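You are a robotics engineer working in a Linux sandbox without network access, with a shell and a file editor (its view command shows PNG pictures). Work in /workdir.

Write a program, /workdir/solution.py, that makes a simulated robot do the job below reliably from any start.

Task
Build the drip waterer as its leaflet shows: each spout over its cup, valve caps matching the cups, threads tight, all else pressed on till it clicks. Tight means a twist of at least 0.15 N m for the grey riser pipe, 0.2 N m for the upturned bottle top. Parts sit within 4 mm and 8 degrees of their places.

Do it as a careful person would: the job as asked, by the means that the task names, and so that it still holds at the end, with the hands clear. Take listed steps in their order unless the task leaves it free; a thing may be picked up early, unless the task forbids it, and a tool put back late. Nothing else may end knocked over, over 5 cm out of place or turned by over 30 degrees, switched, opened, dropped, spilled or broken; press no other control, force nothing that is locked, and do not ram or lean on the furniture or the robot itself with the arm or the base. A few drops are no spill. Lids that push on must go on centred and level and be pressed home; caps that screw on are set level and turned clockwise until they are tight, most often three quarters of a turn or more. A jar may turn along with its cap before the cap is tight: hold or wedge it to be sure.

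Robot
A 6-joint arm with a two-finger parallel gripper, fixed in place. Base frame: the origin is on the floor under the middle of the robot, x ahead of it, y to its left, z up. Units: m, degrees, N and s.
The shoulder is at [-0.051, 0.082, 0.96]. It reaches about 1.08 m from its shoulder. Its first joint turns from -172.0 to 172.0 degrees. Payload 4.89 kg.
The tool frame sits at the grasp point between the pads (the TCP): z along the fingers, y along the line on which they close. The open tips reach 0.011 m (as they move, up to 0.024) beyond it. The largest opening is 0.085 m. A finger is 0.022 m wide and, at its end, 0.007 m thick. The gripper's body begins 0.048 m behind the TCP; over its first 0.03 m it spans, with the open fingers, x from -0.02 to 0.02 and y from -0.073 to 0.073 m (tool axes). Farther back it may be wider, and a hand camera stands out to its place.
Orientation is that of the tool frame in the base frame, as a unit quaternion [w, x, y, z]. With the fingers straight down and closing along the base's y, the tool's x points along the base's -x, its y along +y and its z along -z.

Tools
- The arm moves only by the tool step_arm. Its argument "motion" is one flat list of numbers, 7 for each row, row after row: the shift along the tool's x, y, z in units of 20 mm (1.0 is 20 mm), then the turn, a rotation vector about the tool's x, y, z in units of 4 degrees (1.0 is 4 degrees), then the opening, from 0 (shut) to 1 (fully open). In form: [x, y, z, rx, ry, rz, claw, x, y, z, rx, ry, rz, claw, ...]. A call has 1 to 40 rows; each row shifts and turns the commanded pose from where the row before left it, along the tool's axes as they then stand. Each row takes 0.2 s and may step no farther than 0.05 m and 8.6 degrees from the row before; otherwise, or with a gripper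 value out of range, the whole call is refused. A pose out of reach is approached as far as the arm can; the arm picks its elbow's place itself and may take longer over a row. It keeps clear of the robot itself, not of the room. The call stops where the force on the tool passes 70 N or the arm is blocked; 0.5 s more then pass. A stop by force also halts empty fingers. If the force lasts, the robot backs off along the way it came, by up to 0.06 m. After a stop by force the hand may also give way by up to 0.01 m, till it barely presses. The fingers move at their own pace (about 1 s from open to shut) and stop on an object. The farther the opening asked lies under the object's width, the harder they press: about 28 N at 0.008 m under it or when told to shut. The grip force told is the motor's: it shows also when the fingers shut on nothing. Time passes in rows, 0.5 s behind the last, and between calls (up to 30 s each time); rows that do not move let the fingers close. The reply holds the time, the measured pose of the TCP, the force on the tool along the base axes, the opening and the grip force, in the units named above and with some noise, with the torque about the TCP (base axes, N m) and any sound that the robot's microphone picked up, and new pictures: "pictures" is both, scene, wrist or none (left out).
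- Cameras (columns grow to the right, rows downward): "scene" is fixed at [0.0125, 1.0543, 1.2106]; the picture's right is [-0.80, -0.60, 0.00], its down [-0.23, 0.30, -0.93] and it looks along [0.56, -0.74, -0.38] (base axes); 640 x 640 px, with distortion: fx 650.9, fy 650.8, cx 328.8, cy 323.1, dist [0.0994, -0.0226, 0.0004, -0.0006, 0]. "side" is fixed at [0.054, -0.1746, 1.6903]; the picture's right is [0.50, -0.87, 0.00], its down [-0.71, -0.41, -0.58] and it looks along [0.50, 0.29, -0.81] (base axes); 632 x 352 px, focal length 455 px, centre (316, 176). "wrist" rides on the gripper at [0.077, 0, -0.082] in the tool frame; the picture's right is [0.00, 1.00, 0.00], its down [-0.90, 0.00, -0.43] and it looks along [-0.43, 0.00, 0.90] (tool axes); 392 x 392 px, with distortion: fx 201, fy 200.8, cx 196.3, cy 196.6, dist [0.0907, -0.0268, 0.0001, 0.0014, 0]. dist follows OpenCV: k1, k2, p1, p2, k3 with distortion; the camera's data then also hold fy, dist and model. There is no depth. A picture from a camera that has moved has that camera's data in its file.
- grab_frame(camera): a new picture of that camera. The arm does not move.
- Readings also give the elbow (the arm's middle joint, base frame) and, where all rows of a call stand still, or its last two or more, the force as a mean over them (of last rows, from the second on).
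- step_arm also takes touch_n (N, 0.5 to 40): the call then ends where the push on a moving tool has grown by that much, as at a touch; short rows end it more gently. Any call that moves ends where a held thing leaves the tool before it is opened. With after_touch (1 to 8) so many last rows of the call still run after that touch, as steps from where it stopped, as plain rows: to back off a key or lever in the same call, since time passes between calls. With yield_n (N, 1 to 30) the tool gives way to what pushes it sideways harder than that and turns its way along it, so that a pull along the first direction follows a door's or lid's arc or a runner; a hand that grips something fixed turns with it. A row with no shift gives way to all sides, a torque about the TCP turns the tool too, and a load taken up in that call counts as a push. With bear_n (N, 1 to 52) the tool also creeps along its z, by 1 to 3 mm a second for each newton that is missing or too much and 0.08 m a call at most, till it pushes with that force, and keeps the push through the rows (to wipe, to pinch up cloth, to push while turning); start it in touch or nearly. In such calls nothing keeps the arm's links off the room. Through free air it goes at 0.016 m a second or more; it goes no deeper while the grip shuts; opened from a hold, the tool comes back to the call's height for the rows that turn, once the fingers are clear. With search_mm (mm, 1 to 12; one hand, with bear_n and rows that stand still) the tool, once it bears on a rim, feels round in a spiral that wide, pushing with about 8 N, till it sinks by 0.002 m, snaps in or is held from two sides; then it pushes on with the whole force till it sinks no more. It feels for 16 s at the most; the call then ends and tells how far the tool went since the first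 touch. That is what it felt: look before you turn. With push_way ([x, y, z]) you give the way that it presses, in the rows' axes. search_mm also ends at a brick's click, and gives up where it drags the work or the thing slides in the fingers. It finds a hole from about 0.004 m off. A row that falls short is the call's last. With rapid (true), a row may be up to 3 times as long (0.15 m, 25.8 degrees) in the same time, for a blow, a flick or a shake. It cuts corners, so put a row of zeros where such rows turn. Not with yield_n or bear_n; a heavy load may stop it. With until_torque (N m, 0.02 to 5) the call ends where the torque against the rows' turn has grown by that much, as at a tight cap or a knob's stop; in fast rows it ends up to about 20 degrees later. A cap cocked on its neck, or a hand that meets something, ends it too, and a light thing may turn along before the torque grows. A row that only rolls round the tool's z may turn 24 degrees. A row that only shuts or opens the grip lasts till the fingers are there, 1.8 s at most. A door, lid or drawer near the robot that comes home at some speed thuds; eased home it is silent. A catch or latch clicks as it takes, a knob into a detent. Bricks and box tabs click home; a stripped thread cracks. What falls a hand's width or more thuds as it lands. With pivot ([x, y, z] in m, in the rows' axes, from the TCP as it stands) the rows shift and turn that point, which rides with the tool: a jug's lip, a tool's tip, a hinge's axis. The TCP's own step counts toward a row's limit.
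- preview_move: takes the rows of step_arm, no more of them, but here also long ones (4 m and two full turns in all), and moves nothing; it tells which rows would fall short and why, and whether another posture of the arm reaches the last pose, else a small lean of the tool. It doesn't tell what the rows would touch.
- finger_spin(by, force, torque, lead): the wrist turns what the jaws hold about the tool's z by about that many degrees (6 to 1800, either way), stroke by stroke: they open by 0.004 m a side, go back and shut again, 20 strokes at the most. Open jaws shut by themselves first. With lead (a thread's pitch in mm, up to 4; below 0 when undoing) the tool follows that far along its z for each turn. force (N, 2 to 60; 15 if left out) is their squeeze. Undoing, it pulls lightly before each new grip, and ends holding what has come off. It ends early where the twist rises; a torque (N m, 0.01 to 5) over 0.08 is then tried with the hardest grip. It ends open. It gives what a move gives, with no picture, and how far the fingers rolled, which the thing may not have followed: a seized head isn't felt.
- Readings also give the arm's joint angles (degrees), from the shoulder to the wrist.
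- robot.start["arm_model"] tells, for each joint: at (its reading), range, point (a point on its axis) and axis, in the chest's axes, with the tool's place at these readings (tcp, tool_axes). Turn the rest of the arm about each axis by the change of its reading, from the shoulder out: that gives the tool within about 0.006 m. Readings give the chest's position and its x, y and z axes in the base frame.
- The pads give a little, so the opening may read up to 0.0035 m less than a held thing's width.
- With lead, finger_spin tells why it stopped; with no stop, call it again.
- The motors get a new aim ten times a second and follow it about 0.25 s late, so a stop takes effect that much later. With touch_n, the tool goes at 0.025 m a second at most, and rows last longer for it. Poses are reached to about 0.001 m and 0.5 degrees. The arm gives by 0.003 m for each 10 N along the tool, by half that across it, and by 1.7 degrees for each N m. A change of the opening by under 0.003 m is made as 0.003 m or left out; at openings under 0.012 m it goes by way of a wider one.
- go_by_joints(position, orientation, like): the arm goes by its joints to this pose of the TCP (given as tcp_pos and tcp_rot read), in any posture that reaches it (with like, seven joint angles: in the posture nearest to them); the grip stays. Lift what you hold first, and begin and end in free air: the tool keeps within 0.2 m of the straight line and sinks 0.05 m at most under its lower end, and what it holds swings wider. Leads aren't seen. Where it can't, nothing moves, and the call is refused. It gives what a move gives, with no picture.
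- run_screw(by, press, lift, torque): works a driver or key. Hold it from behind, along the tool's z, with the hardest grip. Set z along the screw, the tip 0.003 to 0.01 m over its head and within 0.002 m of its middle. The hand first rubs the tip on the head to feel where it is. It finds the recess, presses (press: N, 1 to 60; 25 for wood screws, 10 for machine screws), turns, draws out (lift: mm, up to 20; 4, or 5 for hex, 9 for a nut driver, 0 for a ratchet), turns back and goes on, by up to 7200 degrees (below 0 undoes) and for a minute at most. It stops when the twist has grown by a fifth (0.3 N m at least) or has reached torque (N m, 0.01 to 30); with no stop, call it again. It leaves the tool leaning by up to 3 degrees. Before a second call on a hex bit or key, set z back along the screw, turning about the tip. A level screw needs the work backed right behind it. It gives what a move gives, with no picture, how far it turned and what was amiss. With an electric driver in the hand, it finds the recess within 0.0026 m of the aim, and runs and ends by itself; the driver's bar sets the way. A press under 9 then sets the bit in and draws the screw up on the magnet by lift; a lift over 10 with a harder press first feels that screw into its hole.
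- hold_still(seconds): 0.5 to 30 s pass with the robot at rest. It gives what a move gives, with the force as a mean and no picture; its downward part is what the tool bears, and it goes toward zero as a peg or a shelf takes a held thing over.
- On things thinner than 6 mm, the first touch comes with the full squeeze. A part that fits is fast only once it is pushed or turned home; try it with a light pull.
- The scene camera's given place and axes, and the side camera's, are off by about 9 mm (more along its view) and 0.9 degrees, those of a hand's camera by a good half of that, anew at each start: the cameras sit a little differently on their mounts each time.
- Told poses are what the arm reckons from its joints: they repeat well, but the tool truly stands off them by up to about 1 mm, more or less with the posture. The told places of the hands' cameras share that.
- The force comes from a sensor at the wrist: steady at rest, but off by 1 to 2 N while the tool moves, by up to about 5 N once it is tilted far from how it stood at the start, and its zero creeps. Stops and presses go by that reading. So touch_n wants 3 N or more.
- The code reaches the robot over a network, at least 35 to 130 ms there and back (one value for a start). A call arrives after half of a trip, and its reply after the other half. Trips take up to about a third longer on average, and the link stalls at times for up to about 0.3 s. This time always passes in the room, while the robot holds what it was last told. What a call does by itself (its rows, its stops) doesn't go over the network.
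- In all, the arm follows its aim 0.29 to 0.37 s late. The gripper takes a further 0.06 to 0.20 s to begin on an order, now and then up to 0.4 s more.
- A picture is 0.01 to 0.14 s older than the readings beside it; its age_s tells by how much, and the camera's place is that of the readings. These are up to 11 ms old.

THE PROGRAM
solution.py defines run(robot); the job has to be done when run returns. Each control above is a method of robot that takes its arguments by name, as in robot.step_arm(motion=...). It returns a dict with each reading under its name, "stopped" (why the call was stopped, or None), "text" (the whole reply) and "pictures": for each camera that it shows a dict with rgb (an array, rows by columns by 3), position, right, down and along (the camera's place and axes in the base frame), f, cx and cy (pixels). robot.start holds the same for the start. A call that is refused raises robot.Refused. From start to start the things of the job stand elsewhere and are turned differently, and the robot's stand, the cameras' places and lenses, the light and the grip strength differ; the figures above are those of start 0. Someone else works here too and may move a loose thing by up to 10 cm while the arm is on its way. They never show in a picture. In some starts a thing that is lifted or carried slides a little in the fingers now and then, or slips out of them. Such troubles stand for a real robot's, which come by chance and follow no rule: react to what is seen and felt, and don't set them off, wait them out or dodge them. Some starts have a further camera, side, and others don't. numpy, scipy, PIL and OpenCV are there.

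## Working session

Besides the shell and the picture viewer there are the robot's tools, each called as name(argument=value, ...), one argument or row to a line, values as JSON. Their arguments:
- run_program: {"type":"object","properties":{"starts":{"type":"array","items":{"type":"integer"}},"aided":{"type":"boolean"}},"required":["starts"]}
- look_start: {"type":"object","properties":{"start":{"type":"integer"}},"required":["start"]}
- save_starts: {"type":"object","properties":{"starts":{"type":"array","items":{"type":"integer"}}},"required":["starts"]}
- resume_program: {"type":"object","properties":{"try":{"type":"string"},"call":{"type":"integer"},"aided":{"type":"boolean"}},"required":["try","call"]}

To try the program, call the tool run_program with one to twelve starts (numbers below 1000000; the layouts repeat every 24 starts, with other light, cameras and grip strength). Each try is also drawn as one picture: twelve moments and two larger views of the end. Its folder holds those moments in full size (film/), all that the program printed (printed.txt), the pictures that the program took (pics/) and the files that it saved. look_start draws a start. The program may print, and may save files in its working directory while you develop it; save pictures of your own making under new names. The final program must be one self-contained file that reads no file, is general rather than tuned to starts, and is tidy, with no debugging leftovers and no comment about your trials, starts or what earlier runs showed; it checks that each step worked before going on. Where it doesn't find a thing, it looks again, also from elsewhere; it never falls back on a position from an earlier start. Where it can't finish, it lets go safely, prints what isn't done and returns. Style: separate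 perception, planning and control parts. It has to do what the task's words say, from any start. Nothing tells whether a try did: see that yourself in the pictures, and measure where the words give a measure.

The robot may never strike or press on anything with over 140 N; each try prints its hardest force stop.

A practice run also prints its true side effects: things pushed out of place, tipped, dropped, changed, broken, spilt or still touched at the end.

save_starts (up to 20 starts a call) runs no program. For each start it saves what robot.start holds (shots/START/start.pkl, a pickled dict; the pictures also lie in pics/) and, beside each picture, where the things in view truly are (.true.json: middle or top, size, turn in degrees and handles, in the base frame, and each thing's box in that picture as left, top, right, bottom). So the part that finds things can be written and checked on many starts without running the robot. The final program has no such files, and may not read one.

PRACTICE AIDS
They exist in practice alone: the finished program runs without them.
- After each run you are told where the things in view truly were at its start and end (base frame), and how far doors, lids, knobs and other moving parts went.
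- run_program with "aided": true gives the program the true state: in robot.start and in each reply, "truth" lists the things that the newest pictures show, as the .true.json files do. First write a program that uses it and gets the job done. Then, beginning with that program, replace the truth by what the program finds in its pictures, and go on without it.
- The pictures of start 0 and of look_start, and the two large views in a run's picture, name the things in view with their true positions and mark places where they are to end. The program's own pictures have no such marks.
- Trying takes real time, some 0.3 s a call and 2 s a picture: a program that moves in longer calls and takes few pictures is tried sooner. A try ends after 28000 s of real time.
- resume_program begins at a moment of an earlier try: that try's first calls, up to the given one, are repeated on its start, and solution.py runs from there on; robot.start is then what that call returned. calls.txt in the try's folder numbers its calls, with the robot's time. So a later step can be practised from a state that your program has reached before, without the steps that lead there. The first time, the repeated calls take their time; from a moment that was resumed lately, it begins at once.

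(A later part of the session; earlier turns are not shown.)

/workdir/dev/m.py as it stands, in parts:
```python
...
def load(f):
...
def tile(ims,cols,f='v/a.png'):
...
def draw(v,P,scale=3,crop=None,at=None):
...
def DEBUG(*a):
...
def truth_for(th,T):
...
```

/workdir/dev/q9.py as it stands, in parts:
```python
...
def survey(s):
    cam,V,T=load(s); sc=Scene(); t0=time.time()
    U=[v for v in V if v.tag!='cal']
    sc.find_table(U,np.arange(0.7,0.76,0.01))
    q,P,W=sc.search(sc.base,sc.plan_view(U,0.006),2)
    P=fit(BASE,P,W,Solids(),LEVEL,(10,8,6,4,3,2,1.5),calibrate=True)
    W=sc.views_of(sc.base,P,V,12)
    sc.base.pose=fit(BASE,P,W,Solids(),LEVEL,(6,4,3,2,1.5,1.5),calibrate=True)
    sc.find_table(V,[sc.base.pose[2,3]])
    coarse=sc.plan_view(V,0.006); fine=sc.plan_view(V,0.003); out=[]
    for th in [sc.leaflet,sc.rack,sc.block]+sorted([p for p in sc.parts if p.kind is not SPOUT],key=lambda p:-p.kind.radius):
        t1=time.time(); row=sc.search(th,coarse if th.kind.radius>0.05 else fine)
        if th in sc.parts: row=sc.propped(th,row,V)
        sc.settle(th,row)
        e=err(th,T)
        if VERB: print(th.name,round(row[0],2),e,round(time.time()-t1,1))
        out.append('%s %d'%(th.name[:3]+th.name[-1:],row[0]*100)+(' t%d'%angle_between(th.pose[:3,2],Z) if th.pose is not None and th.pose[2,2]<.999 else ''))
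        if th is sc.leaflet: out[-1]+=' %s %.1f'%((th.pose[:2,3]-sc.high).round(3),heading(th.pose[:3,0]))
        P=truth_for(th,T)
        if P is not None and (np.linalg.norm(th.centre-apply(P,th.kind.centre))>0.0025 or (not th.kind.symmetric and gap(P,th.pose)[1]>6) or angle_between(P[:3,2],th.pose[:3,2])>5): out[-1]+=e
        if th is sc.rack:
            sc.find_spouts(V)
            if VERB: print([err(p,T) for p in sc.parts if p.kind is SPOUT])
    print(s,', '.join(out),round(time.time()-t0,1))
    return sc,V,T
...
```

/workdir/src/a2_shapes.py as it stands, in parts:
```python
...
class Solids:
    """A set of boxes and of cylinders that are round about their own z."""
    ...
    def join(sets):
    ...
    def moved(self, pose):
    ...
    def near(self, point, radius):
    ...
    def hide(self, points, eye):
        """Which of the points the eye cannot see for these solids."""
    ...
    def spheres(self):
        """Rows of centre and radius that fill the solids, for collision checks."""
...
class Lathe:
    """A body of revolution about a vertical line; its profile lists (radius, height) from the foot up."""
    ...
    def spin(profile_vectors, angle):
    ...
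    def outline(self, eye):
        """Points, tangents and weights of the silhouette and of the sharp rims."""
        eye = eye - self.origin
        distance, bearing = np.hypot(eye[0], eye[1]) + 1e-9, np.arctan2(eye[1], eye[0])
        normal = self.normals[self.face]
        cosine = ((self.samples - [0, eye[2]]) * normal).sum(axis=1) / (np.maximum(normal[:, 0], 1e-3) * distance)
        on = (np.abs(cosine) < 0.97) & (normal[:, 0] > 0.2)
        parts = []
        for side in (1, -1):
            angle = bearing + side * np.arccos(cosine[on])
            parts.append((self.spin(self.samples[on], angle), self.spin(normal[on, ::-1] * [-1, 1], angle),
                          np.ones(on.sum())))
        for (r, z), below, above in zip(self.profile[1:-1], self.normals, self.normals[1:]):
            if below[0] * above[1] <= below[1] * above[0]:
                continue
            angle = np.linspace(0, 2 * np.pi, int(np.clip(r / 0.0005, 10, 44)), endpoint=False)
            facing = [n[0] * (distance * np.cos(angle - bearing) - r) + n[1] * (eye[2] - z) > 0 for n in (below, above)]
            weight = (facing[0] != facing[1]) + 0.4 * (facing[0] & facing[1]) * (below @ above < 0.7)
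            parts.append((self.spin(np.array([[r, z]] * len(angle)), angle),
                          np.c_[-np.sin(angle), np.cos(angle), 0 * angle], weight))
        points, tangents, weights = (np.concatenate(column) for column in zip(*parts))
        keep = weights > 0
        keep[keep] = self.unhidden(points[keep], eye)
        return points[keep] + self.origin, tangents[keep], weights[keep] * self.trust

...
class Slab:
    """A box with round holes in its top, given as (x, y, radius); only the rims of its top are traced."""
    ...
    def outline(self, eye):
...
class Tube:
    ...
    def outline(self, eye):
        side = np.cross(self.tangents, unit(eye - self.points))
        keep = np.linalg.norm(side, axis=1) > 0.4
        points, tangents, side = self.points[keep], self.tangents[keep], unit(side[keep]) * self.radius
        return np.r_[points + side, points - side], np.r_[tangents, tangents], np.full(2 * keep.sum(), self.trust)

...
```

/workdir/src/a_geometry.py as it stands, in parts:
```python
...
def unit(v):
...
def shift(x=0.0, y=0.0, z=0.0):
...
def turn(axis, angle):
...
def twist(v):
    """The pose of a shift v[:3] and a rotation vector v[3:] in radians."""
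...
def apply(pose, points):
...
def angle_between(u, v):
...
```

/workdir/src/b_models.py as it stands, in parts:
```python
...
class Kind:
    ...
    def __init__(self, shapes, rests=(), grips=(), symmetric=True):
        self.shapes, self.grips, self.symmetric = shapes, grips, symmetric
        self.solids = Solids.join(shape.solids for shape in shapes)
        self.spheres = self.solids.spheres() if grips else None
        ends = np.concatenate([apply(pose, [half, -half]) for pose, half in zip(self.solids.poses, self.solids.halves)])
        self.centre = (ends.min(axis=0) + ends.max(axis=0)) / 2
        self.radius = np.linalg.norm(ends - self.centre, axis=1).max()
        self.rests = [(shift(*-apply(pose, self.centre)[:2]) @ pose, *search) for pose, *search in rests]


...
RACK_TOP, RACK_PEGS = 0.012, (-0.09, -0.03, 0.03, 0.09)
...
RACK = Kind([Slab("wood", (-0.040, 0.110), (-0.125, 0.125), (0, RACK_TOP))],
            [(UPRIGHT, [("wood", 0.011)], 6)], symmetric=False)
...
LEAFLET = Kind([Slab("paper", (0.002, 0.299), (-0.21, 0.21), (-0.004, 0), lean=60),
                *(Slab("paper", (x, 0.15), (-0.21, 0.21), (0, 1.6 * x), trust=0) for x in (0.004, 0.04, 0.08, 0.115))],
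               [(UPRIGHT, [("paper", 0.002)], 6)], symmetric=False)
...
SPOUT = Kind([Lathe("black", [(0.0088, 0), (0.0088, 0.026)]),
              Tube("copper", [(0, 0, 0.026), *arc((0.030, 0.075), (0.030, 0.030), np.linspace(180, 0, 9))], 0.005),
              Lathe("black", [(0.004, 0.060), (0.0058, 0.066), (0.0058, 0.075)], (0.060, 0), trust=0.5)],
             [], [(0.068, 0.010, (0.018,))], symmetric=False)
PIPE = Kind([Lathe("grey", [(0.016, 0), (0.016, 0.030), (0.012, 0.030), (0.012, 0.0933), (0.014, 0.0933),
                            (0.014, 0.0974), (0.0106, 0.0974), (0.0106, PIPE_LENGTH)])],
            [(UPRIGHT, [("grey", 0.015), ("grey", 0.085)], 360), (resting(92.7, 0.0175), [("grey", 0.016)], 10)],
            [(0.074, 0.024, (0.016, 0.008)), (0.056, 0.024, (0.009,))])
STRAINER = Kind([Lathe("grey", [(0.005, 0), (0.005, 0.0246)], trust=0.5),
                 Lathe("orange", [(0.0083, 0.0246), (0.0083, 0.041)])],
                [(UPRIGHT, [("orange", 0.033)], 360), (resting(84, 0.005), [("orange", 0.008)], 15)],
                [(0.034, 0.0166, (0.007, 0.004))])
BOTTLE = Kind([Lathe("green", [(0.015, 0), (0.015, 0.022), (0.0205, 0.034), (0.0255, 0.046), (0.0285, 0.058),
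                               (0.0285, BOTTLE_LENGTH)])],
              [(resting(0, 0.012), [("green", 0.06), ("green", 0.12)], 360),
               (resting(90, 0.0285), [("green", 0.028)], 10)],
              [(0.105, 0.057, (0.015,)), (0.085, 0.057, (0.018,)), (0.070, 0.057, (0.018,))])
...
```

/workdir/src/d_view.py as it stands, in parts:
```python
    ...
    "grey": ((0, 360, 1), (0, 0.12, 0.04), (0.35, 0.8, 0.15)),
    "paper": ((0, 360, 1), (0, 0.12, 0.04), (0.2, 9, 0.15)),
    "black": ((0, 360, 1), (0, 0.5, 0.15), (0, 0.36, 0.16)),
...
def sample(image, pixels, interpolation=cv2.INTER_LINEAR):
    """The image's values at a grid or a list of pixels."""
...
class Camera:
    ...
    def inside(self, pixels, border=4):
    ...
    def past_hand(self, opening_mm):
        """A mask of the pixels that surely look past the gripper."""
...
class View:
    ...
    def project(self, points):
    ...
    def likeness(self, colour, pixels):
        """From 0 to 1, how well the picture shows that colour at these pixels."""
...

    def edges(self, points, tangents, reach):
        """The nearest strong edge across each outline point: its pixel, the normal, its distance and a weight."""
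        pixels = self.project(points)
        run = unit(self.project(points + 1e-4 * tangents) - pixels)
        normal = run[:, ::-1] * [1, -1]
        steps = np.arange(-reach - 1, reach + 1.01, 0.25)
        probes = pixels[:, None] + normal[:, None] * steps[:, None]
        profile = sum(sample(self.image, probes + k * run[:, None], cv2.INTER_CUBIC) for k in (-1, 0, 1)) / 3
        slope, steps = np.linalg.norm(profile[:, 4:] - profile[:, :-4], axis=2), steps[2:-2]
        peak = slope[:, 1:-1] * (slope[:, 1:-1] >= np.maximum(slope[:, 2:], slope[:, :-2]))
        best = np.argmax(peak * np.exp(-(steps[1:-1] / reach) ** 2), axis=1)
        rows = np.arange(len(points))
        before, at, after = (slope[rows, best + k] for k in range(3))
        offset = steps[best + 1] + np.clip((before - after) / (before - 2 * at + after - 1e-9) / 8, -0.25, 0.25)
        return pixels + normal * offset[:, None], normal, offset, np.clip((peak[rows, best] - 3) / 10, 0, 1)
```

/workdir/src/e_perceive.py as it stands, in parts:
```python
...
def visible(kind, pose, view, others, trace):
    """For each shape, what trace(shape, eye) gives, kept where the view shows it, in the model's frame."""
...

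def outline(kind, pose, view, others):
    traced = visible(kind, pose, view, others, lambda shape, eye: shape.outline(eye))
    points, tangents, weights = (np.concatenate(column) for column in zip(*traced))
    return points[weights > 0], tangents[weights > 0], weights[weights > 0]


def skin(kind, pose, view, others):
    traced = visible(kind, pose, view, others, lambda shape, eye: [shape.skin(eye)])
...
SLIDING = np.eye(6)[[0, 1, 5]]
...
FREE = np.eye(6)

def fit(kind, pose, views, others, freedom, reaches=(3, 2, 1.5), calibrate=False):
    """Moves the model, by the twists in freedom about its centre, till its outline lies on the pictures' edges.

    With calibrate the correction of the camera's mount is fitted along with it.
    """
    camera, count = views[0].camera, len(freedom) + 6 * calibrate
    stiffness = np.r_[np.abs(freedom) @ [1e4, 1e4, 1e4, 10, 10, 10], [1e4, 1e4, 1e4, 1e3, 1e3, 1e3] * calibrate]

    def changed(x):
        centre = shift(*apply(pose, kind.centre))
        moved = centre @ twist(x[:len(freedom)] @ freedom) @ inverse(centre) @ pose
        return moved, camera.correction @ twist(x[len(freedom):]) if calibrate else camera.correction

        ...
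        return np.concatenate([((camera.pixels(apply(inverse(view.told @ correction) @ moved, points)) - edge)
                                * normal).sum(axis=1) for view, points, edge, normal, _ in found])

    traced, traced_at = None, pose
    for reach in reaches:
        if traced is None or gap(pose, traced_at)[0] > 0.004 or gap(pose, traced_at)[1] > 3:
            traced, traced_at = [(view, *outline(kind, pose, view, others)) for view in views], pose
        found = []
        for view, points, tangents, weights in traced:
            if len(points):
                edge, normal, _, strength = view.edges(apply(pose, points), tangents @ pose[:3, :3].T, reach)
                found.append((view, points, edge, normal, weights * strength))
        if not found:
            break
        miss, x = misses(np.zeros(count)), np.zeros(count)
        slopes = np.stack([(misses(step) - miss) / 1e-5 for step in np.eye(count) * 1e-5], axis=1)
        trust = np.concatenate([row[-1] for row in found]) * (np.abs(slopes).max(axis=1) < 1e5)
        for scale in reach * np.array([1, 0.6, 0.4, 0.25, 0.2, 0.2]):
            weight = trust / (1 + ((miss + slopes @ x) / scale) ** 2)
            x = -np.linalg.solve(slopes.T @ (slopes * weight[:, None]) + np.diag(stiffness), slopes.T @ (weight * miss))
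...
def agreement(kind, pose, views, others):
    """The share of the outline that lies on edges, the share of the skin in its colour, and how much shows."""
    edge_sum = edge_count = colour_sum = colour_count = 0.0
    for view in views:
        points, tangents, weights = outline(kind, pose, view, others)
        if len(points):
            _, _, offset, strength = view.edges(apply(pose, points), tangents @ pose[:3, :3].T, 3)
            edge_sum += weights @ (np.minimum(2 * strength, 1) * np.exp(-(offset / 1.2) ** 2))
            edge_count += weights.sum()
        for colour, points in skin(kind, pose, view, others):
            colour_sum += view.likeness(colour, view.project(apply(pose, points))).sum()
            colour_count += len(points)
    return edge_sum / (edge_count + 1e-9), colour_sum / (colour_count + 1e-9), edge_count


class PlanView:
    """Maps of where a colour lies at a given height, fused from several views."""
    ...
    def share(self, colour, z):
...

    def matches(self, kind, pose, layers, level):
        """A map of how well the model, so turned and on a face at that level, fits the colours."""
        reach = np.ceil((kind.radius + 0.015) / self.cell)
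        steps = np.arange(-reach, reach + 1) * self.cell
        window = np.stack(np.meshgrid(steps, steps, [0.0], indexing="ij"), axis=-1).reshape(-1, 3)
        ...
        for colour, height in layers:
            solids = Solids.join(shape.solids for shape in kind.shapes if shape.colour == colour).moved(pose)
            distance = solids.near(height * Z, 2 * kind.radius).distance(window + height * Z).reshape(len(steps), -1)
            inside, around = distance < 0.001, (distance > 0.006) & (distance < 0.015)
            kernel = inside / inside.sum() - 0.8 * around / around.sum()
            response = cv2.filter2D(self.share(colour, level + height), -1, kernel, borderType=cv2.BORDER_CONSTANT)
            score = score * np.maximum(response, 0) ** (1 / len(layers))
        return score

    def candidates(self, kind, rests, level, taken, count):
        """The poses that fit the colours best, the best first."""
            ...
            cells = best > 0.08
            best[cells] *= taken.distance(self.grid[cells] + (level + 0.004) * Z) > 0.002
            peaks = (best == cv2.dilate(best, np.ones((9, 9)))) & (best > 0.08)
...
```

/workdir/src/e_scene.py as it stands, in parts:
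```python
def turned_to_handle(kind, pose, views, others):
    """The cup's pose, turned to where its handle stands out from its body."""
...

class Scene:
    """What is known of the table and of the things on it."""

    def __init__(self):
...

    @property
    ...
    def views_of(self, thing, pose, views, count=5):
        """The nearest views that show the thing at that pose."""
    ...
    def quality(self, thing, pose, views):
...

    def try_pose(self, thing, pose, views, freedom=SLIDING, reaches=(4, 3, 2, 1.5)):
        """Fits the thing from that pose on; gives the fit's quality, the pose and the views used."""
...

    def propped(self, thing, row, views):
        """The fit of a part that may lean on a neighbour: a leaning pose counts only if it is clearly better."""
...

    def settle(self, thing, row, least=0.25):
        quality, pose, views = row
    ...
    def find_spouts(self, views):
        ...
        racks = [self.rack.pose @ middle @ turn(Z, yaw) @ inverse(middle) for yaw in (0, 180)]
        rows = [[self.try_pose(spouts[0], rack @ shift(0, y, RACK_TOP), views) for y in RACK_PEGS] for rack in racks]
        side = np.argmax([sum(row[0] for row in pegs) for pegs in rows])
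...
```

View /workdir/v/a.png

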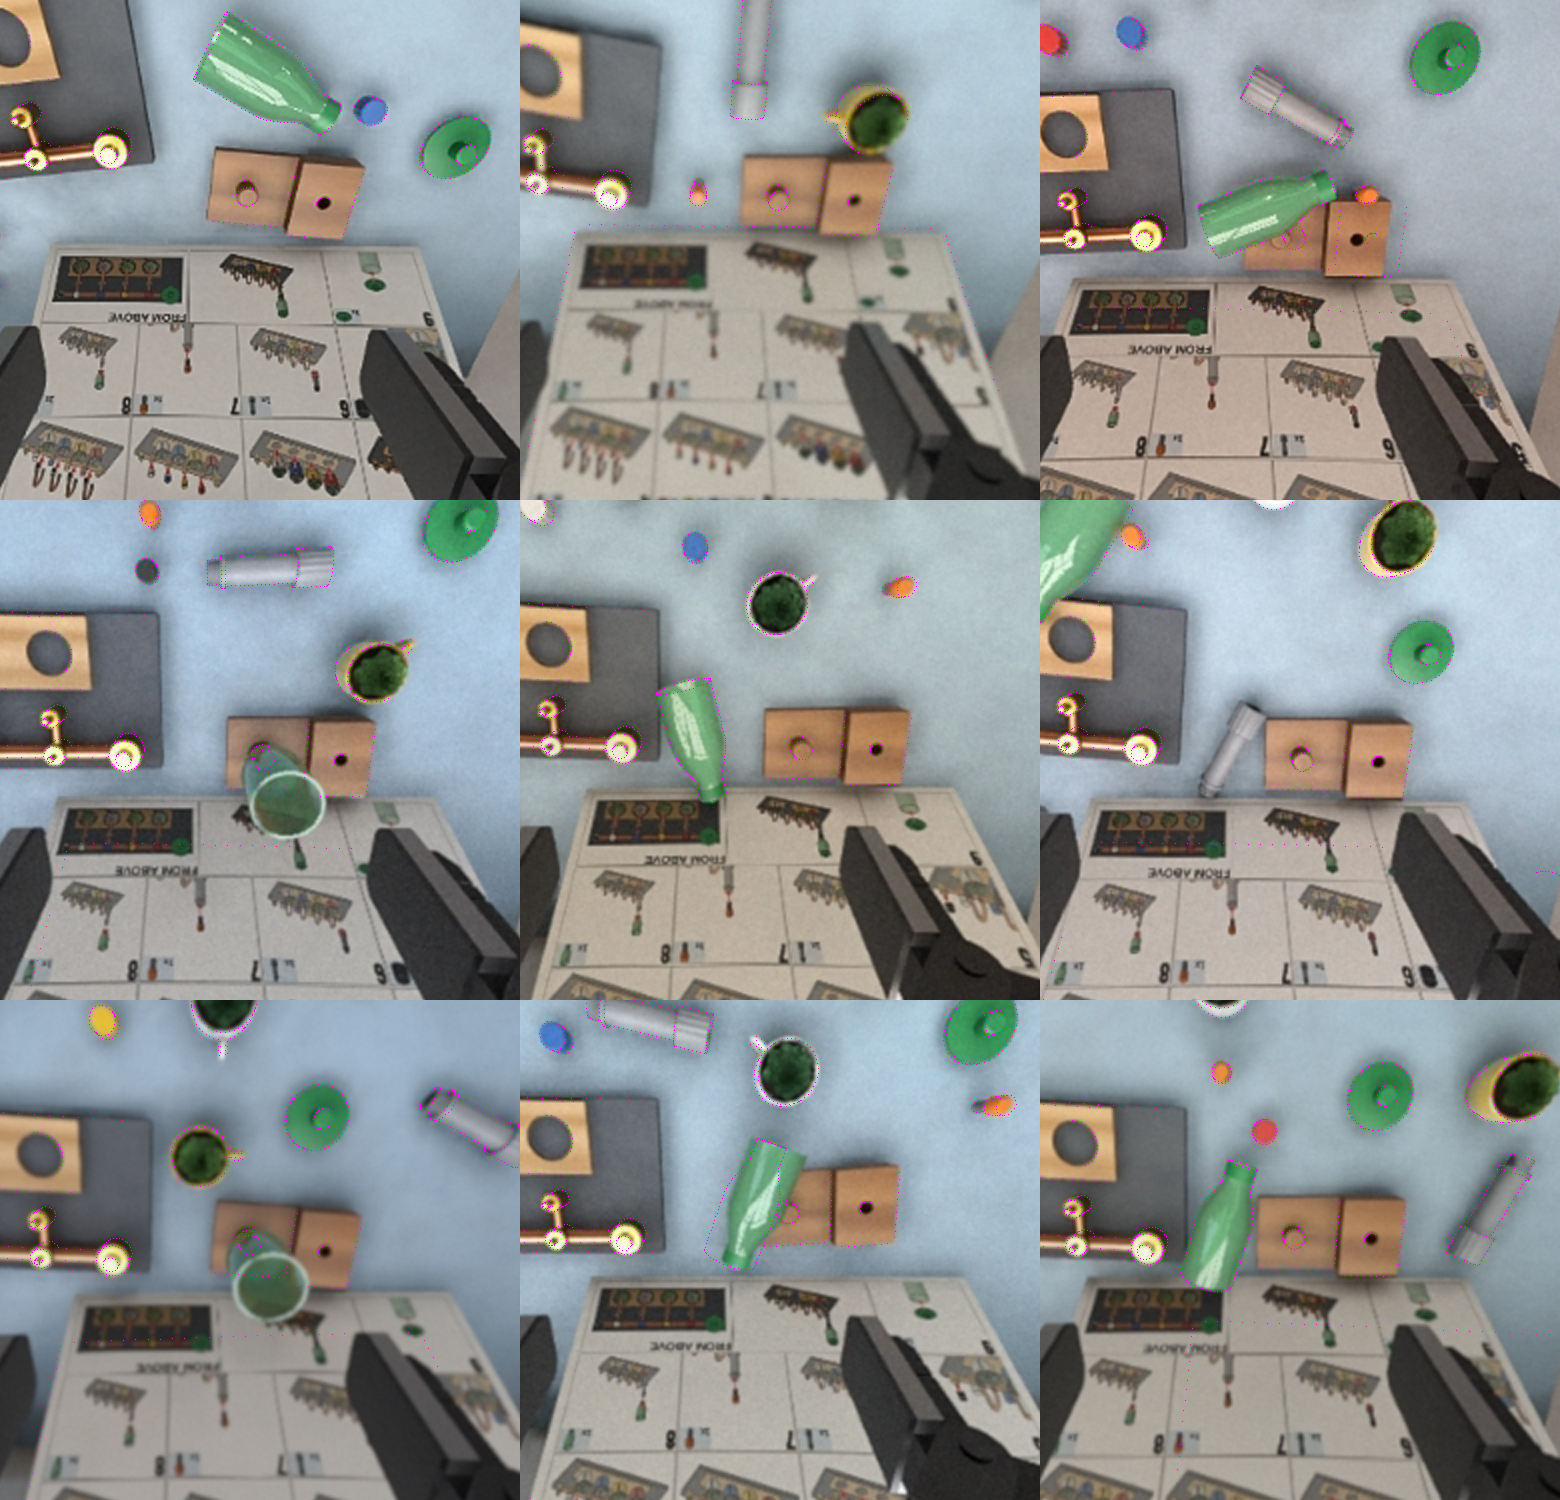

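```bash
cd /workdir; python - <<'E'
s=open('src/b_models.py').read()
s=s.replace('''*(Slab("paper", (x, 0.15), (-0.21, 0.21), (0, 1.6 * x), trust=0) for x in (0.004, 0.04, 0.08, 0.115))]''','''*(Slab("paper", (x, 0.205), (-0.21, 0.21), (0, 1.6 * x), trust=0) for x in (0.004, 0.04, 0.08, 0.12))]''')
s=s.replace('''        self.rests = [''','''        self.colours = {shape.colour: Solids.join(s.solids for s in shapes if s.colour == shape.colour)
                        for shape in shapes}
        self.rests = [''')
open('src/b_models.py','w').write(s)
s=open('src/e_perceive.py').read()
s=s.replace('''            solids = Solids.join(shape.solids for shape in kind.shapes if shape.colour == colour).moved(pose)
            distance = solids.near(height * Z, 2 * kind.radius).distance(window + height * Z).reshape(len(steps), -1)
''','''            distance = kind.colours[colour].moved(pose).distance(window + height * Z).reshape(len(steps), -1)
''').replace("taken.distance(self.grid[cells] + (level + 0.004) * Z) > 0.002","taken.distance(self.grid[cells] + (level + layers[0][1]) * Z) > 0")
s+='''
    def hull_poses(self, kind, level, count):
        """Poses of any lean in which the model best fills the space that its colours take up in the views."""
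        random = np.random.default_rng(0)
        levels = level + np.arange(0, 2 * kind.radius + 0.03, self.cell)
        hulls = np.array([[self.share(colour, z) ** 2 for colour in kind.colours] for z in levels])
        hulls = np.pad(hulls.transpose(1, 2, 3, 0), [(0, 0)] + [(1, 1)] * 3)
        cloud = random.uniform(-1, 1, (40000, 3)) * (kind.radius + 0.008)
        probes = []
        for solids in kind.colours.values():
            distance = solids.distance(cloud + kind.centre)
            shell = (distance > 0.003) & (distance < 0.008) & (kind.solids.distance(cloud + kind.centre) > 0.003)
            probes.append(np.r_[np.resize(cloud[distance < 0], (60, 3)), np.resize(cloud[shell], (90, 3))])
        weights = np.r_[np.full(60, 1 / 60), np.full(90, -0.8 / 90)]
        corner = self.grid[0, 0] + level * Z - 1.5 * self.cell
        turns = Rotation.random(2400, random_state=random)
        centres = self.grid.mean(axis=(0, 1)) + level * Z + random.uniform([-0.3, -0.3, 0], [0.3, 0.3, 1], (2400, 3)) * (kind.radius + 0.02)
        for spread in (0.2, 0.14, 0.1, 0.07, 0.05, 0.03, 0.02, 0):
            matrices, score = turns.as_matrix().transpose(0, 2, 1), 0
            lowest = (((kind.spheres[:, :3] - kind.centre) @ matrices)[..., 2] - kind.spheres[:, 3]).min(axis=1)
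            centres[:, 2] = np.maximum(centres[:, 2], level - lowest)
            for hull, points in zip(hulls, probes):
                cells = np.clip((points @ matrices + centres[:, None] - corner) / self.cell, 0, np.array(hull.shape) - 1)
                score = score + hull[tuple(cells.astype(int).transpose(2, 0, 1))] @ weights
            order = np.argsort(-score)
            kept = []
            for axis in range(count):
                axes = matrices[order, 2]
                kept.append(order[axes @ axes[0] > 0.7][:15])
                order = order[axes @ axes[0] <= 0.7] if (axes @ axes[0] <= 0.7).any() else order
            chosen = np.concatenate([np.resize(group, 250 if spread else 1) for group in kept])
            turns = Rotation.from_rotvec(random.normal(0, 1.5 * spread, (len(chosen), 3))) * turns[chosen]
            centres = centres[chosen] + random.normal(0, spread * (0.5 * kind.radius + 0.005), (len(chosen), 3))
        return [twist(np.r_[centre, vector]) @ shift(*-kind.centre) for centre, vector in zip(centres, turns.as_rotvec())]
'''
open('src/e_perceive.py','w').write(s)
s=open('src/e_scene.py').read()
old=s[s.index('    def propped'):s.index('    def settle')]
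s=s.replace(old,'''    def leaning(self, thing, around, views):
        """The best fit in any lean near a point."""
        views = sorted(views, key=lambda view: np.linalg.norm(view.eye - around))[:8]
        cell, reach = np.clip(thing.kind.radius / 14, 0.002, 0.004), 1.3 * thing.kind.radius + 0.015
        plan = PlanView(views, around[:2] - reach, around[:2] + reach, cell)
        rows = [self.try_pose(thing, pose, views, FREE, (5, 4, 3, 2, 1.5))
                for pose in plan.hull_poses(thing.kind, self.level, 3)]
        DEBUG('leaning',thing.name,[(round(r[0],2),round(angle_between(r[1][:3,2],Z),1)) for r in rows])
        return max(rows, key=lambda row: row[0])

''')
open('src/e_scene.py','w').write(s)
s=open('dev/q9.py').read()
s=s.replace("if th in sc.parts: row=sc.propped(th,row,V)","""if th.kind in (BOTTLE,PIPE,STRAINER) and row[1] is not None:
            r2=sc.leaning(th,apply(row[1],th.kind.centre),V); out.append('[%d %d]'%(row[0]*100,r2[0]*100))
            if r2[0]>row[0]+0.04: row=r2""").replace("out.append('%s %d'%(th.name[:3]+th.name[-1:],row[0]*100)+","out.append('%s %d'%(th.name[:3]+th.name[-1:],row[0]*100)+")
s=s.replace("', '.join(out)","', '.join(o for o in out if not (len(o)==7 and o[0]!='[' and int(o[5:])>50))")
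open('dev/q9.py','w').write(s)
E
python dev/q9.py
```

```text
50 leat 59 [-0.211 -0.335] 0.1, [81 47], botp 81 t90, [70 72], rise 70 t92, [53 56], strr 53 t84 err [-1.  -1.1 -2.5] tilt 98.2 yaw 0.0 7.1
51 leat 45 [-0.211 -0.337] 0.0, [82 84], botp 82 t90, [53 55], rise 53 t92, redp 38 err [4.2 3.2 0.6] tilt 0.0 yaw 12.5, whip 50, [57 61] 7.3
53 leat 56 [-0.202 -0.336] 0.6, blok 29, [49 50], botp 49 t90, [68 67], rise 68 t92, [59 63], strr 63 t8 err [ 0.2  0.1 -1.8] tilt 8.3 yaw 0.0 7.4
56 leat 54 [-0.212 -0.333] -0.1, blok 44, [64 53], [63 65], rise 63 t92, [64 64] 7.8
57 leat 48 [-0.21  -0.335] 0.2, [76 39], botp 76 t90, [61 67], rise 67 t160 err [-36.2  -5.1   7. ] tilt 82.8 yaw 0.0, [55 62], strr 62 err [ 0.9  0.6 -2.6] tilt 1.3 yaw 0.0 7.5
58 leat 59 [-0.209 -0.341] -0.1, [52 43], botp 52 t90, [20 29], rise 29 t49 err [242.2 365.6   9.7] tilt 121.8 yaw 0.0, [68 66] 7.3
63 leat 45 [-0.204 -0.335] 0.2, blok 37, [58 47], [60 59], rise 60 t92 err [-2.3 -1.2  0.1] tilt 0.3 yaw 0.0, blup 51 err [-1.8 -3.4  0.2] tilt 0.0 yaw -30.0, whip 48, [52 53] 7.3
64 leat 53 [-0.214 -0.334] -0.3, blok 46, [46 81], botp 81 t90, [59 59], rise 59 t92, [58 63], strr 63 t4 7.6
65 leat 45 [-0.212 -0.336] 0.1, [71 75], botp 75 t89, [59 46], rise 59 t92, [63 63] 7.0
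66 leat 46 [-0.212 -0.343] 0.4, blok 44, [63 42], [68 71], rise 68 t92, [59 60] 7.4
67 leat 54 [-0.212 -0.339] 0.0, [81 86], botp 86 t90, [59 64], rise 64 t91 err [-0.6  2.  -2.6] tilt 3.1 yaw 0.0, yelp 47, [49 48], strr 49 err [-12.6   6.6  12.4] tilt 83.0 yaw 0.0 8.0
68 leat 62 [-0.211 -0.337] -0.0, [73 71], botp 73 t90, [66 65], rise 66 t92, [65 67], drap 38 err [321.9  -5.7  -0.4] tilt 0.0 yaw 0.0 7.4
69 leat 52 [-0.212 -0.334] 0.3, blok 49, [46 79], botp 79 t101, [47 58], rise 58 t93, [53 58], strr 58 t5 err [ 0.4  0.5 -3.3] tilt 5.6 yaw 0.0 7.8
71 leat 58 [-0.211 -0.323] -0.0, [84 43], botp 84 t90, [61 61], rise 61 t92, [25 46], strr 46 t85 err [ 0.8  1.1 -2. ] tilt 93.3 yaw 0.0 7.0
```

```bash
cd /workdir; cat > dev/q10.py <<'E'
__name__='x'
exec(open('/workdir/dev/q9.py').read())
ims=[]
for s,name in [(50,'bottle top'),(57,'riser pipe'),(58,'riser pipe'),(67,'strainer')]:
    sc,V,T=survey(s); th=[p for p in sc.parts if p.name==name][0]
    P=truth_for(th,T); P=th.pose if P is None else P
    around=apply(P,th.kind.centre)
    views=sorted(V,key=lambda v:np.linalg.norm(v.eye-around))[:8]
    cell, reach = np.clip(th.kind.radius / 14, 0.002, 0.004), 1.3 * th.kind.radius + 0.015
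    plan = PlanView(views, around[:2] - reach, around[:2] + reach, cell)
    for Q in plan.hull_poses(th.kind,sc.level,3):
        r=sc.try_pose(th,Q,views,FREE,(5,4,3,2,1.5))
        print(s,name,(apply(Q,th.kind.centre)-around)*1000,round(angle_between(Q[:3,2],P[:3,2])),'->',round(r[0],2),(apply(r[1],th.kind.centre)-around)*1000,round(angle_between(r[1][:3,2],P[:3,2])))
    c=list(th.kind.colours)[-1]
    ims+=[cv2.cvtColor(cv2.resize((plan.share(c,sc.level+h)*255).astype(np.uint8),(200,200),interpolation=0),8) for h in (0.005,0.02,0.05)]
    ims+=[draw(v,np.zeros((0,3)),2,100,around) for v in sc.views_of(th,P,V,4)]; ims+=[ims[0]*0]*(-len(ims)%7)
tile(ims,7)
E
python dev/q10.py | grep -v leat
```

```text
50 bottle top [11.3701 15.1308  0.1035] 2 -> 0.45 [ 8.8131 14.3156  3.8833] 3
50 bottle top [-4.1383 -1.4805  0.0799] 162 -> 0.47 [-1.5265 -4.3422  2.2219] 165
50 bottle top [-27.826  -33.281   33.5356] 89 -> 0.24 [-28.5025 -25.4313  32.4638] 91
57 riser pipe [-41.0151 -17.3483  41.2587] 92 -> 0.55 [-39.4519  -7.9084  13.2905] 86
57 riser pipe [-1.7313 -0.0369  2.2026] 5 -> 0.6 [ 1.6809 -0.325  -0.361 ] 1
57 riser pipe [-4.5165 -0.0005  2.6481] 176 -> 0.41 [ 0.038   0.267  -0.4065] 174
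58 riser pipe [10.3209 -3.9363  0.4187] 7 -> 0.37 [ 7.9817 -5.1719 -0.433 ] 13
58 riser pipe [-12.1006   4.7544   5.5866] 175 -> 0.41 [-11.2313   4.7811   1.5275] 174
58 riser pipe [-14.3832  -0.8137  41.1577] 71 -> 0.34 [-17.145    1.5238  36.4716] 70
67 strainer [ 2.3795 -2.615   8.0145] 64 -> 0.5 [ 0.594  -0.0383 -5.9613] 64
67 strainer [ 0.189  -1.2869  9.8052] 79 -> 0.4 [ 1.3762 -0.6785  3.072 ] 70
67 strainer [ 4.0161 -3.0344 12.1063] 83 -> 0.2 [2.7628 3.7135 8.9661] 85
```

View /workdir/v/a.png

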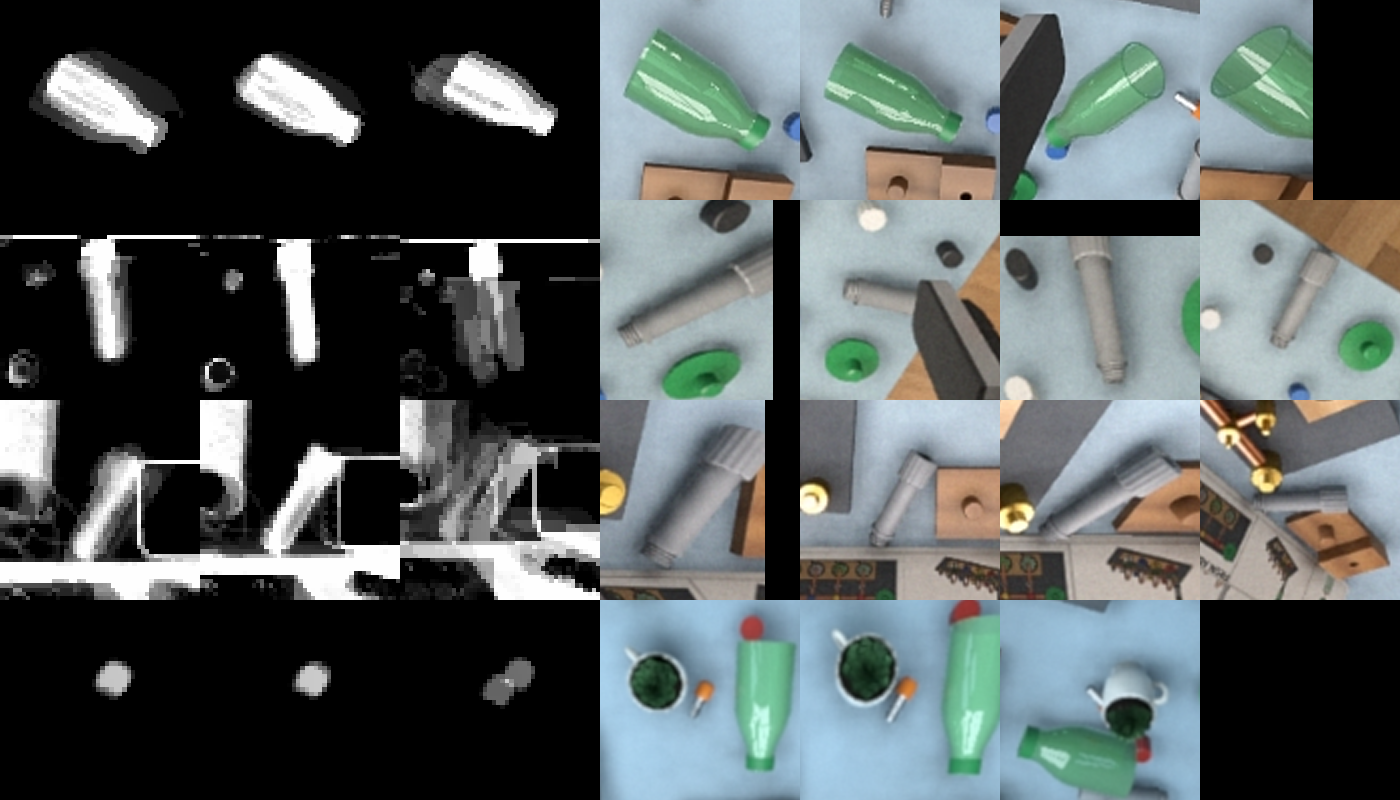

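```bash
cd /workdir; python - <<'E'
s=open('src/e_perceive.py').read()
s=s.replace('''            probes.append(np.r_[np.resize(cloud[distance < 0], (60, 3)), np.resize(cloud[shell], (90, 3))])
        weights = np.r_[np.full(60, 1 / 60), np.full(90, -0.8 / 90)]''','''            probes.append(np.r_[np.resize(cloud[np.abs(distance + 0.002) < 0.0015], (120, 3)),
                                np.resize(cloud[shell], (80, 3))])
        weights = np.r_[np.full(120, 1 / 120), np.full(80, -0.35 / 80)]''')
s=s.replace('''            response = cv2.filter2D(self.share(colour, level + height), -1, kernel, borderType=cv2.BORDER_CONSTANT)
''','''            slim = self.slim_share(colour, level + height, kind.width)
            response = cv2.filter2D(slim, -1, kernel, borderType=cv2.BORDER_CONSTANT)
''').replace('''    def matches(self''','''    def slim_share(self, colour, z, width):
        """The same without the patches that are too broad for a thing of that width."""
        if (colour, z, width) not in self.shares:
            size = int((1.3 * width + 0.015) / self.cell) | 1
            self.shares[colour, z, width] = cv2.morphologyEx(self.share(colour, z), cv2.MORPH_TOPHAT, np.ones((size, size)))
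        return self.shares[colour, z, width]

    def matches(self''')
open('src/e_perceive.py','w').write(s)
s=open('src/b_models.py').read()
s=s.replace('''        self.colours =''','''        self.width = np.ptp(ends, axis=0)[:2].min()
        self.colours =''')
open('src/b_models.py','w').write(s)
E
python dev/q10.py 
```

```text
50 leat 59 [-0.211 -0.335] 0.1, [81 80], botp 81 t90, [70 71], rise 70 t92, [53 57], strr 53 t84 err [-1.  -1.1 -2.5] tilt 98.2 yaw 0.0 7.5
50 bottle top [ 0.8776  0.2846 -0.5672] 3 -> 0.81 [ 0.1071 -0.3647  0.8782] 0
50 bottle top [ -4.0845 -10.7786  -0.0657] 173 -> 0.39 [-3.3132 -7.5105  1.2448] 170
50 bottle top [-16.958  -17.5314  22.948 ] 137 -> 0.33 [-13.9325 -18.7136  21.4634] 135
57 leat 48 [-0.21  -0.335] 0.2, [76 77], botp 76 t90, [61 59], rise 61 t92, [55 61], strr 61 err [ 0.9  0.7 -2.5] tilt 1.6 yaw 0.0 7.1
57 riser pipe [-36.0395 -18.1787  41.6969] 86 -> 0.59 [-32.6694  -9.338    8.2099] 77
57 riser pipe [-30.1216 -15.8686  40.3335] 88 -> 0.54 [-31.639  -21.4367  59.5243] 89
57 riser pipe [-1.9363 -2.1524  6.063 ] 7 -> 0.61 [ 1.7279 -1.2396  0.8125] 1
58 leat 59 [-0.209 -0.341] -0.1, [52 69], botp 69 t96, [58 56], rise 58 t92, [68 62] 7.5
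58 riser pipe [12.8652 -3.7922  3.3445] 174 -> 0.37 [14.407  -2.2425 -2.2052] 176
58 riser pipe [1.4833 1.2246 5.3239] 6 -> 0.48 [-0.4999 -2.7712  9.1866] 13
58 riser pipe [-16.2132   1.8606  39.6429] 70 -> 0.38 [-19.4882   2.7635  36.6189] 66
67 leat 56 [-0.212 -0.333] 0.1, [81 38], botp 81 t90, [60 64], rise 64 t91 err [-0.5  2.1 -2.7] tilt 2.9 yaw 0.0, yelp 47, [49 53], strr 53 t100 err [ 1.  -0.2 -3.6] tilt 64.8 yaw 0.0 7.4
67 strainer [-0.1661 -0.9316  3.4491] 66 -> 0.49 [ 0.4131  0.1496 -6.0172] 64
67 strainer [-1.5482 -0.2126 10.1972] 79 -> 0.43 [-2.1638 -1.2449 10.5588] 85
67 strainer [ 0.7548 -0.768  11.6022] 80 -> 0.56 [ -8.353    4.3195 -14.446 ] 78
```

```bash
cd /workdir; python - <<'E'
s=open('src/e_perceive.py').read()
s=s[:s.index('\n    def hull_poses')]
s=s.replace('''def outline(kind, pose, view, others):
    traced = visible(kind, pose, view, others, lambda shape, eye: shape.outline(eye))
    points, tangents, weights = (np.concatenate(column) for column in zip(*traced))
    return points[weights > 0], tangents[weights > 0], weights[weights > 0]
''','''def outline(kind, pose, view, others):
    """The points of the outline that the view shows, with their tangents, weights and colours."""
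    traced = visible(kind, pose, view, others, lambda shape, eye: shape.outline(eye))
    colours = np.repeat([shape.colour for shape in kind.shapes], [len(row[0]) for row in traced])
    points, tangents, weights = (np.concatenate(column) for column in zip(*traced))
    return [column[weights > 0] for column in (points, tangents, weights, colours)]
''')
s=s.replace("reaches=(3, 2, 1.5), calibrate=False):","reaches=(3, 2, 1.5), calibrate=False, by_colour=False):")
s=s.replace('''    With calibrate the correction of the camera's mount is fitted along with it.
''','''    With calibrate the correction of the camera's mount is fitted along with it. With by_colour the
    borders of the model's colours stand in for the edges: they are less exact, but found from afar.
''')
s=s.replace('''        for view, points, tangents, weights in traced:
            if len(points):
                edge, normal, _, strength = view.edges(apply(pose, points), tangents @ pose[:3, :3].T, reach)
''','''        for view, points, tangents, weights, colours in traced:
            if len(points):
                placed = apply(pose, points), tangents @ pose[:3, :3].T, reach
                edge, normal, _, strength = view.borders(*placed, colours) if by_colour else view.edges(*placed)
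''').replace("points, tangents, weights = outline(kind, pose, view, others)","points, tangents, weights, _ = outline(kind, pose, view, others)")
open('src/e_perceive.py','w').write(s)
s=open('src/d_view.py').read()
old=s[s.index('    def edges('):s.index('        steps = np.arange(-reach - 1')]
s=s.replace(old,'''    def across(self, points, tangents):
        """The pixels of outline points, the outline's run there and its outward normal."""
        pixels = self.project(points)
        run = unit(self.project(points + 1e-4 * tangents) - pixels)
        return pixels, run, run[:, ::-1] * [-1, 1]

    def borders(self, points, tangents, reach, colours):
        """Like edges, for the places where each point's colour ends."""
        pixels, _, normal = self.across(points, tangents)
        steps = np.arange(-reach - 3, reach + 3.1)
        probes = pixels[:, None] + normal[:, None] * steps[:, None]
        profile = np.zeros(probes.shape[:2])
        for colour in set(colours):
            profile[colours == colour] = self.likeness(colour, probes[colours == colour])
        sums = np.cumsum(profile, axis=1)
        drops = (2 * sums[:, 3:-3] - sums[:, :-6] - sums[:, 6:]) / 3
        best = np.argmax(drops + 0.1 * (sums[:, 3:-3] - 0.5 * steps[3:-3]) - 0.02 * np.abs(steps[3:-3]), axis=1)
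        offset = steps[best + 3] + 0.5
        return pixels + normal * offset[:, None], normal, offset, np.maximum(drops[np.arange(len(best)), best], 0)

    def edges(self, points, tangents, reach):
        """The nearest strong edge across each outline point: its pixel, the normal, its distance and a weight."""
        pixels, run, normal = self.across(points, tangents)
''')
s=s.replace('''    "paper":''','''    "steel": ((0, 360, 1), (0, 0.13, 0.04), (0, 9, 0.1)),
    "paper":''')
open('src/d_view.py','w').write(s)
s=open('src/a2_shapes.py').read()
s=s.replace('''            parts.append((self.spin(self.samples[on], angle), self.spin(normal[on, ::-1] * [-1, 1], angle),
                          np.ones(on.sum())))''','''            parts.append((self.spin(self.samples[on], angle), side * self.spin(normal[on, ::-1] * [-1, 1], angle),
                          np.ones(on.sum())))''')
s=s.replace('''                          np.c_[-np.sin(angle), np.cos(angle), 0 * angle], weight))''','''                          np.c_[-np.sin(angle), np.cos(angle), 0 * angle] * (2 * facing[1] - 1)[:, None], weight))''')
s=s.replace("np.r_[tangents, tangents]","np.r_[tangents, -tangents]")
s=s.replace('''"""Points, tangents and weights of the silhouette and of the sharp rims."""''','''"""Points, tangents (anticlockwise as the eye sees them) and weights of the silhouette and the sharp rims."""''')
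open('src/a2_shapes.py','w').write(s)
s=open('src/b_models.py').read()
s=s.replace('Lathe("grey", [(0.005, 0), (0.005, 0.0246)], trust=0.5)','Lathe("steel", [(0.005, 0), (0.005, 0.0246)])')
open('src/b_models.py','w').write(s)
s=open('src/e_scene.py').read()
old=s[s.index('    def try_pose'):s.index('    def settle')]
s=s.replace(old,'''    def try_pose(self, thing, pose, views, freedom=SLIDING):
        """Fits the thing from that pose on; gives the fit's quality, the pose and the views used."""
        kind, others = thing.kind, self.solids(thing)
        if not views:
            return 0.0, pose, views
        if kind is not SPOUT:
            pose = fit(kind, pose, views, others, freedom, (10, 8, 6, 4) if freedom is FREE else (6, 4), by_colour=True)
        pose = fit(kind, pose, views, others, freedom, (3, 2, 1.5))
        if thing.name.endswith("cup"):
            pose = fit(kind, turned_to_handle(kind, pose, views, others), views, others, freedom, (2, 1.5))
        return self.quality(thing, pose, views), pose, views

    def search(self, thing, plan, tries=6):
        """The best fit among the places where the colours suit the thing."""
        best, found = (0.0, None, []), plan.candidates(thing.kind, thing.kind.rests, self.level, self.solids(thing), tries)
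        for score, pose in found[:tries]:
            if best[0] > 0.5 and score < 0.75 * found[0][0]:
                break
            views = self.views_of(thing, pose, plan.views)
            row = self.try_pose(thing, pose, views)
            if thing.kind in (BOTTLE, PIPE, STRAINER):
                leaning = self.try_pose(thing, pose, views, FREE)
                DEBUG('free', round(leaning[0], 2), leaning[1][:3, 2])
                if leaning[0] > row[0] + 0.04 and apart(thing.kind, row[1], leaning[1]) > 0.004:
                    row = leaning
            DEBUG(thing.name, round(score, 2), round(row[0], 2), row[1][:3, 3])
            best = max(best, row, key=lambda row: row[0])
        return best

''').replace("self.try_pose(spouts[0], rack @ shift(0, y, RACK_TOP), views) for y in RACK_PEGS] for rack in racks]","self.try_pose(spouts[0], peg, self.views_of(spouts[0], peg, views))\n                 for peg in (rack @ shift(0, y, RACK_TOP) for y in RACK_PEGS)] for rack in racks]")
s=s.replace('''

class Scene:''','''

def apart(kind, pose, other):
    """How far two poses of a part differ at its ends."""
    ends = kind.spheres[:, :3] * ([0, 0, 1] if kind.symmetric else 1)
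    return np.linalg.norm(apply(pose, ends) - apply(other, ends), axis=1).max()


class Scene:''')
open('src/e_scene.py','w').write(s)
s=open('dev/q9.py').read()
a=s.index("if th.kind in (BOTTLE"); b=s.index("sc.settle(th,row)")
s=s[:a]+s[b:]
open('dev/q9.py','w').write(s)
E
cat > dev/q11.py <<'E'
exec(open('/workdir/dev/m.py').read())
cam,V,T=load(56); v=V[5]
for k in (PIPE,SPOUT,BOTTLE,RACK):
    P=shift(*v.eye+[0,0,-.3])@turn(X,40); p,t,w,c=outline(k,P,v,Solids()); px,run,n=v.across(apply(P,p),t@P[:3,:3].T)
    out=~k.solids.moved(P).hide(apply(P,p)+0.003*(n@v.pose[:3,:2].T)+0.1*unit(apply(P,p)-v.eye),v.eye); print(out[w>=.5].mean())
E
python dev/q11.py; python dev/q9.py
```

```text
0.8849557522123894
0.9803921568627451
0.8558558558558559
1.0
50 leat 60 [-0.211 -0.335] 0.4, botp 81 t90, rise 69 t92, strr 56 t84 err [-1.2 -1.1 -2.4] tilt 97.9 yaw 0.0 7.5
51 leat 43 [-0.212 -0.337] 1.0, botp 82 t90, rise 53 t92 7.0
53 leat 55 [-0.203 -0.337] 0.7, blok 46, botp 79 t89, rise 68 t92, strr 68 t13 err [ 1.1 -0.4 -0.8] tilt 13.3 yaw 0.0 6.8
56 leat 54 [-0.212 -0.333] 0.0, blok 43, rise 63 t92 7.8
57 leat 47 [-0.211 -0.334] -0.0, botp 76 t90, rise 61 t92 6.9
58 leat 59 [-0.209 -0.341] -0.0, botp 69 t96, rise 58 t92, strr 74 t4 err [-0.8  0.5 -3.6] tilt 4.3 yaw 0.0 7.7
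63 leat 46 [-0.205 -0.336] 0.4, blok 37, rise 60 t92 err [-2.3 -1.1  0.1] tilt 0.3 yaw 0.0, blup 49 err [-2.7 -6.3  0.2] tilt 0.0 yaw -48.4, whip 49 8.0
64 leat 53 [-0.214 -0.334] -0.3, blok 46, botp 78 t90, rise 59 t92 8.1
65 leat 45 [-0.216 -0.337] 0.1, botp 71 t90, rise 59 t92 6.9
66 leat 49 [-0.212 -0.333] 0.5, blok 44, rise 68 t92 7.9
67 leat 56 [-0.212 -0.333] 0.1, botp 81 t90, rise 60 t92, yelp 47, strr 65 t9 err [ -8.4   4.8 -17. ] tilt 76.1 yaw 0.0 8.6
68 leat 62 [-0.211 -0.337] -0.0, botp 74 t90, rise 67 t92, drap 36 err [322.1  -5.3  -0.4] tilt 0.0 yaw 0.0 7.0
69 leat 45 [-0.215 -0.335] 0.3, blok 49, botp 76 t101, rise 58 t92 7.6
71 leat 58 [-0.211 -0.323] -0.0, botp 84 t90, rise 62 t92, strr 49 t16 err [ -6.6   3.6 -14.3] tilt 89.3 yaw 0.0 7.3
```

```bash
cd /workdir; cat > dev/q12.py <<'E'
__name__='x'
exec(open('/workdir/dev/q9.py').read())
sc,V,T=survey(68)
print([t['centre'] for t in T if 'drain' in t['name']],sc.high)
L=sc.leaflet.pose@turn(Y,-60)
g=np.stack(np.meshgrid(np.linspace(.21,-.21,1260),np.linspace(.297,0,891)),-1); P=apply(L,np.concatenate([g[...,1:],g[...,:1],0*g[...,:1]],-1))
tot=0;w=0
for v in V:
    px=v.project(P); k=(v.camera.inside(px)&(sample(v.camera.past_hand(85),px)>.99))*(unit(v.eye-P)@L[:3,2]).clip(0)**4/np.linalg.norm(v.eye-P,axis=-1)**12
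    tot=tot+k[...,None]*sample(v.rgb.astype(np.float32),px,cv2.INTER_CUBIC); w=w+k
cv2.imwrite('v/a.png',(tot/(w[...,None]+1e-9)*1.3).clip(0,255)[...,::-1].astype(np.uint8))
E
python dev/q12.py; ls -t v | head -40
```

```text
68 leat 62 [-0.211 -0.337] -0.0, botp 74 t90, rise 67 t92, drap 36 err [322.1  -5.3  -0.4] tilt 0.0 yaw 0.0 6.6
[[0.274, 0.084, 0.73]] [0.835 1.025]
a.png
b.png
c.png
```

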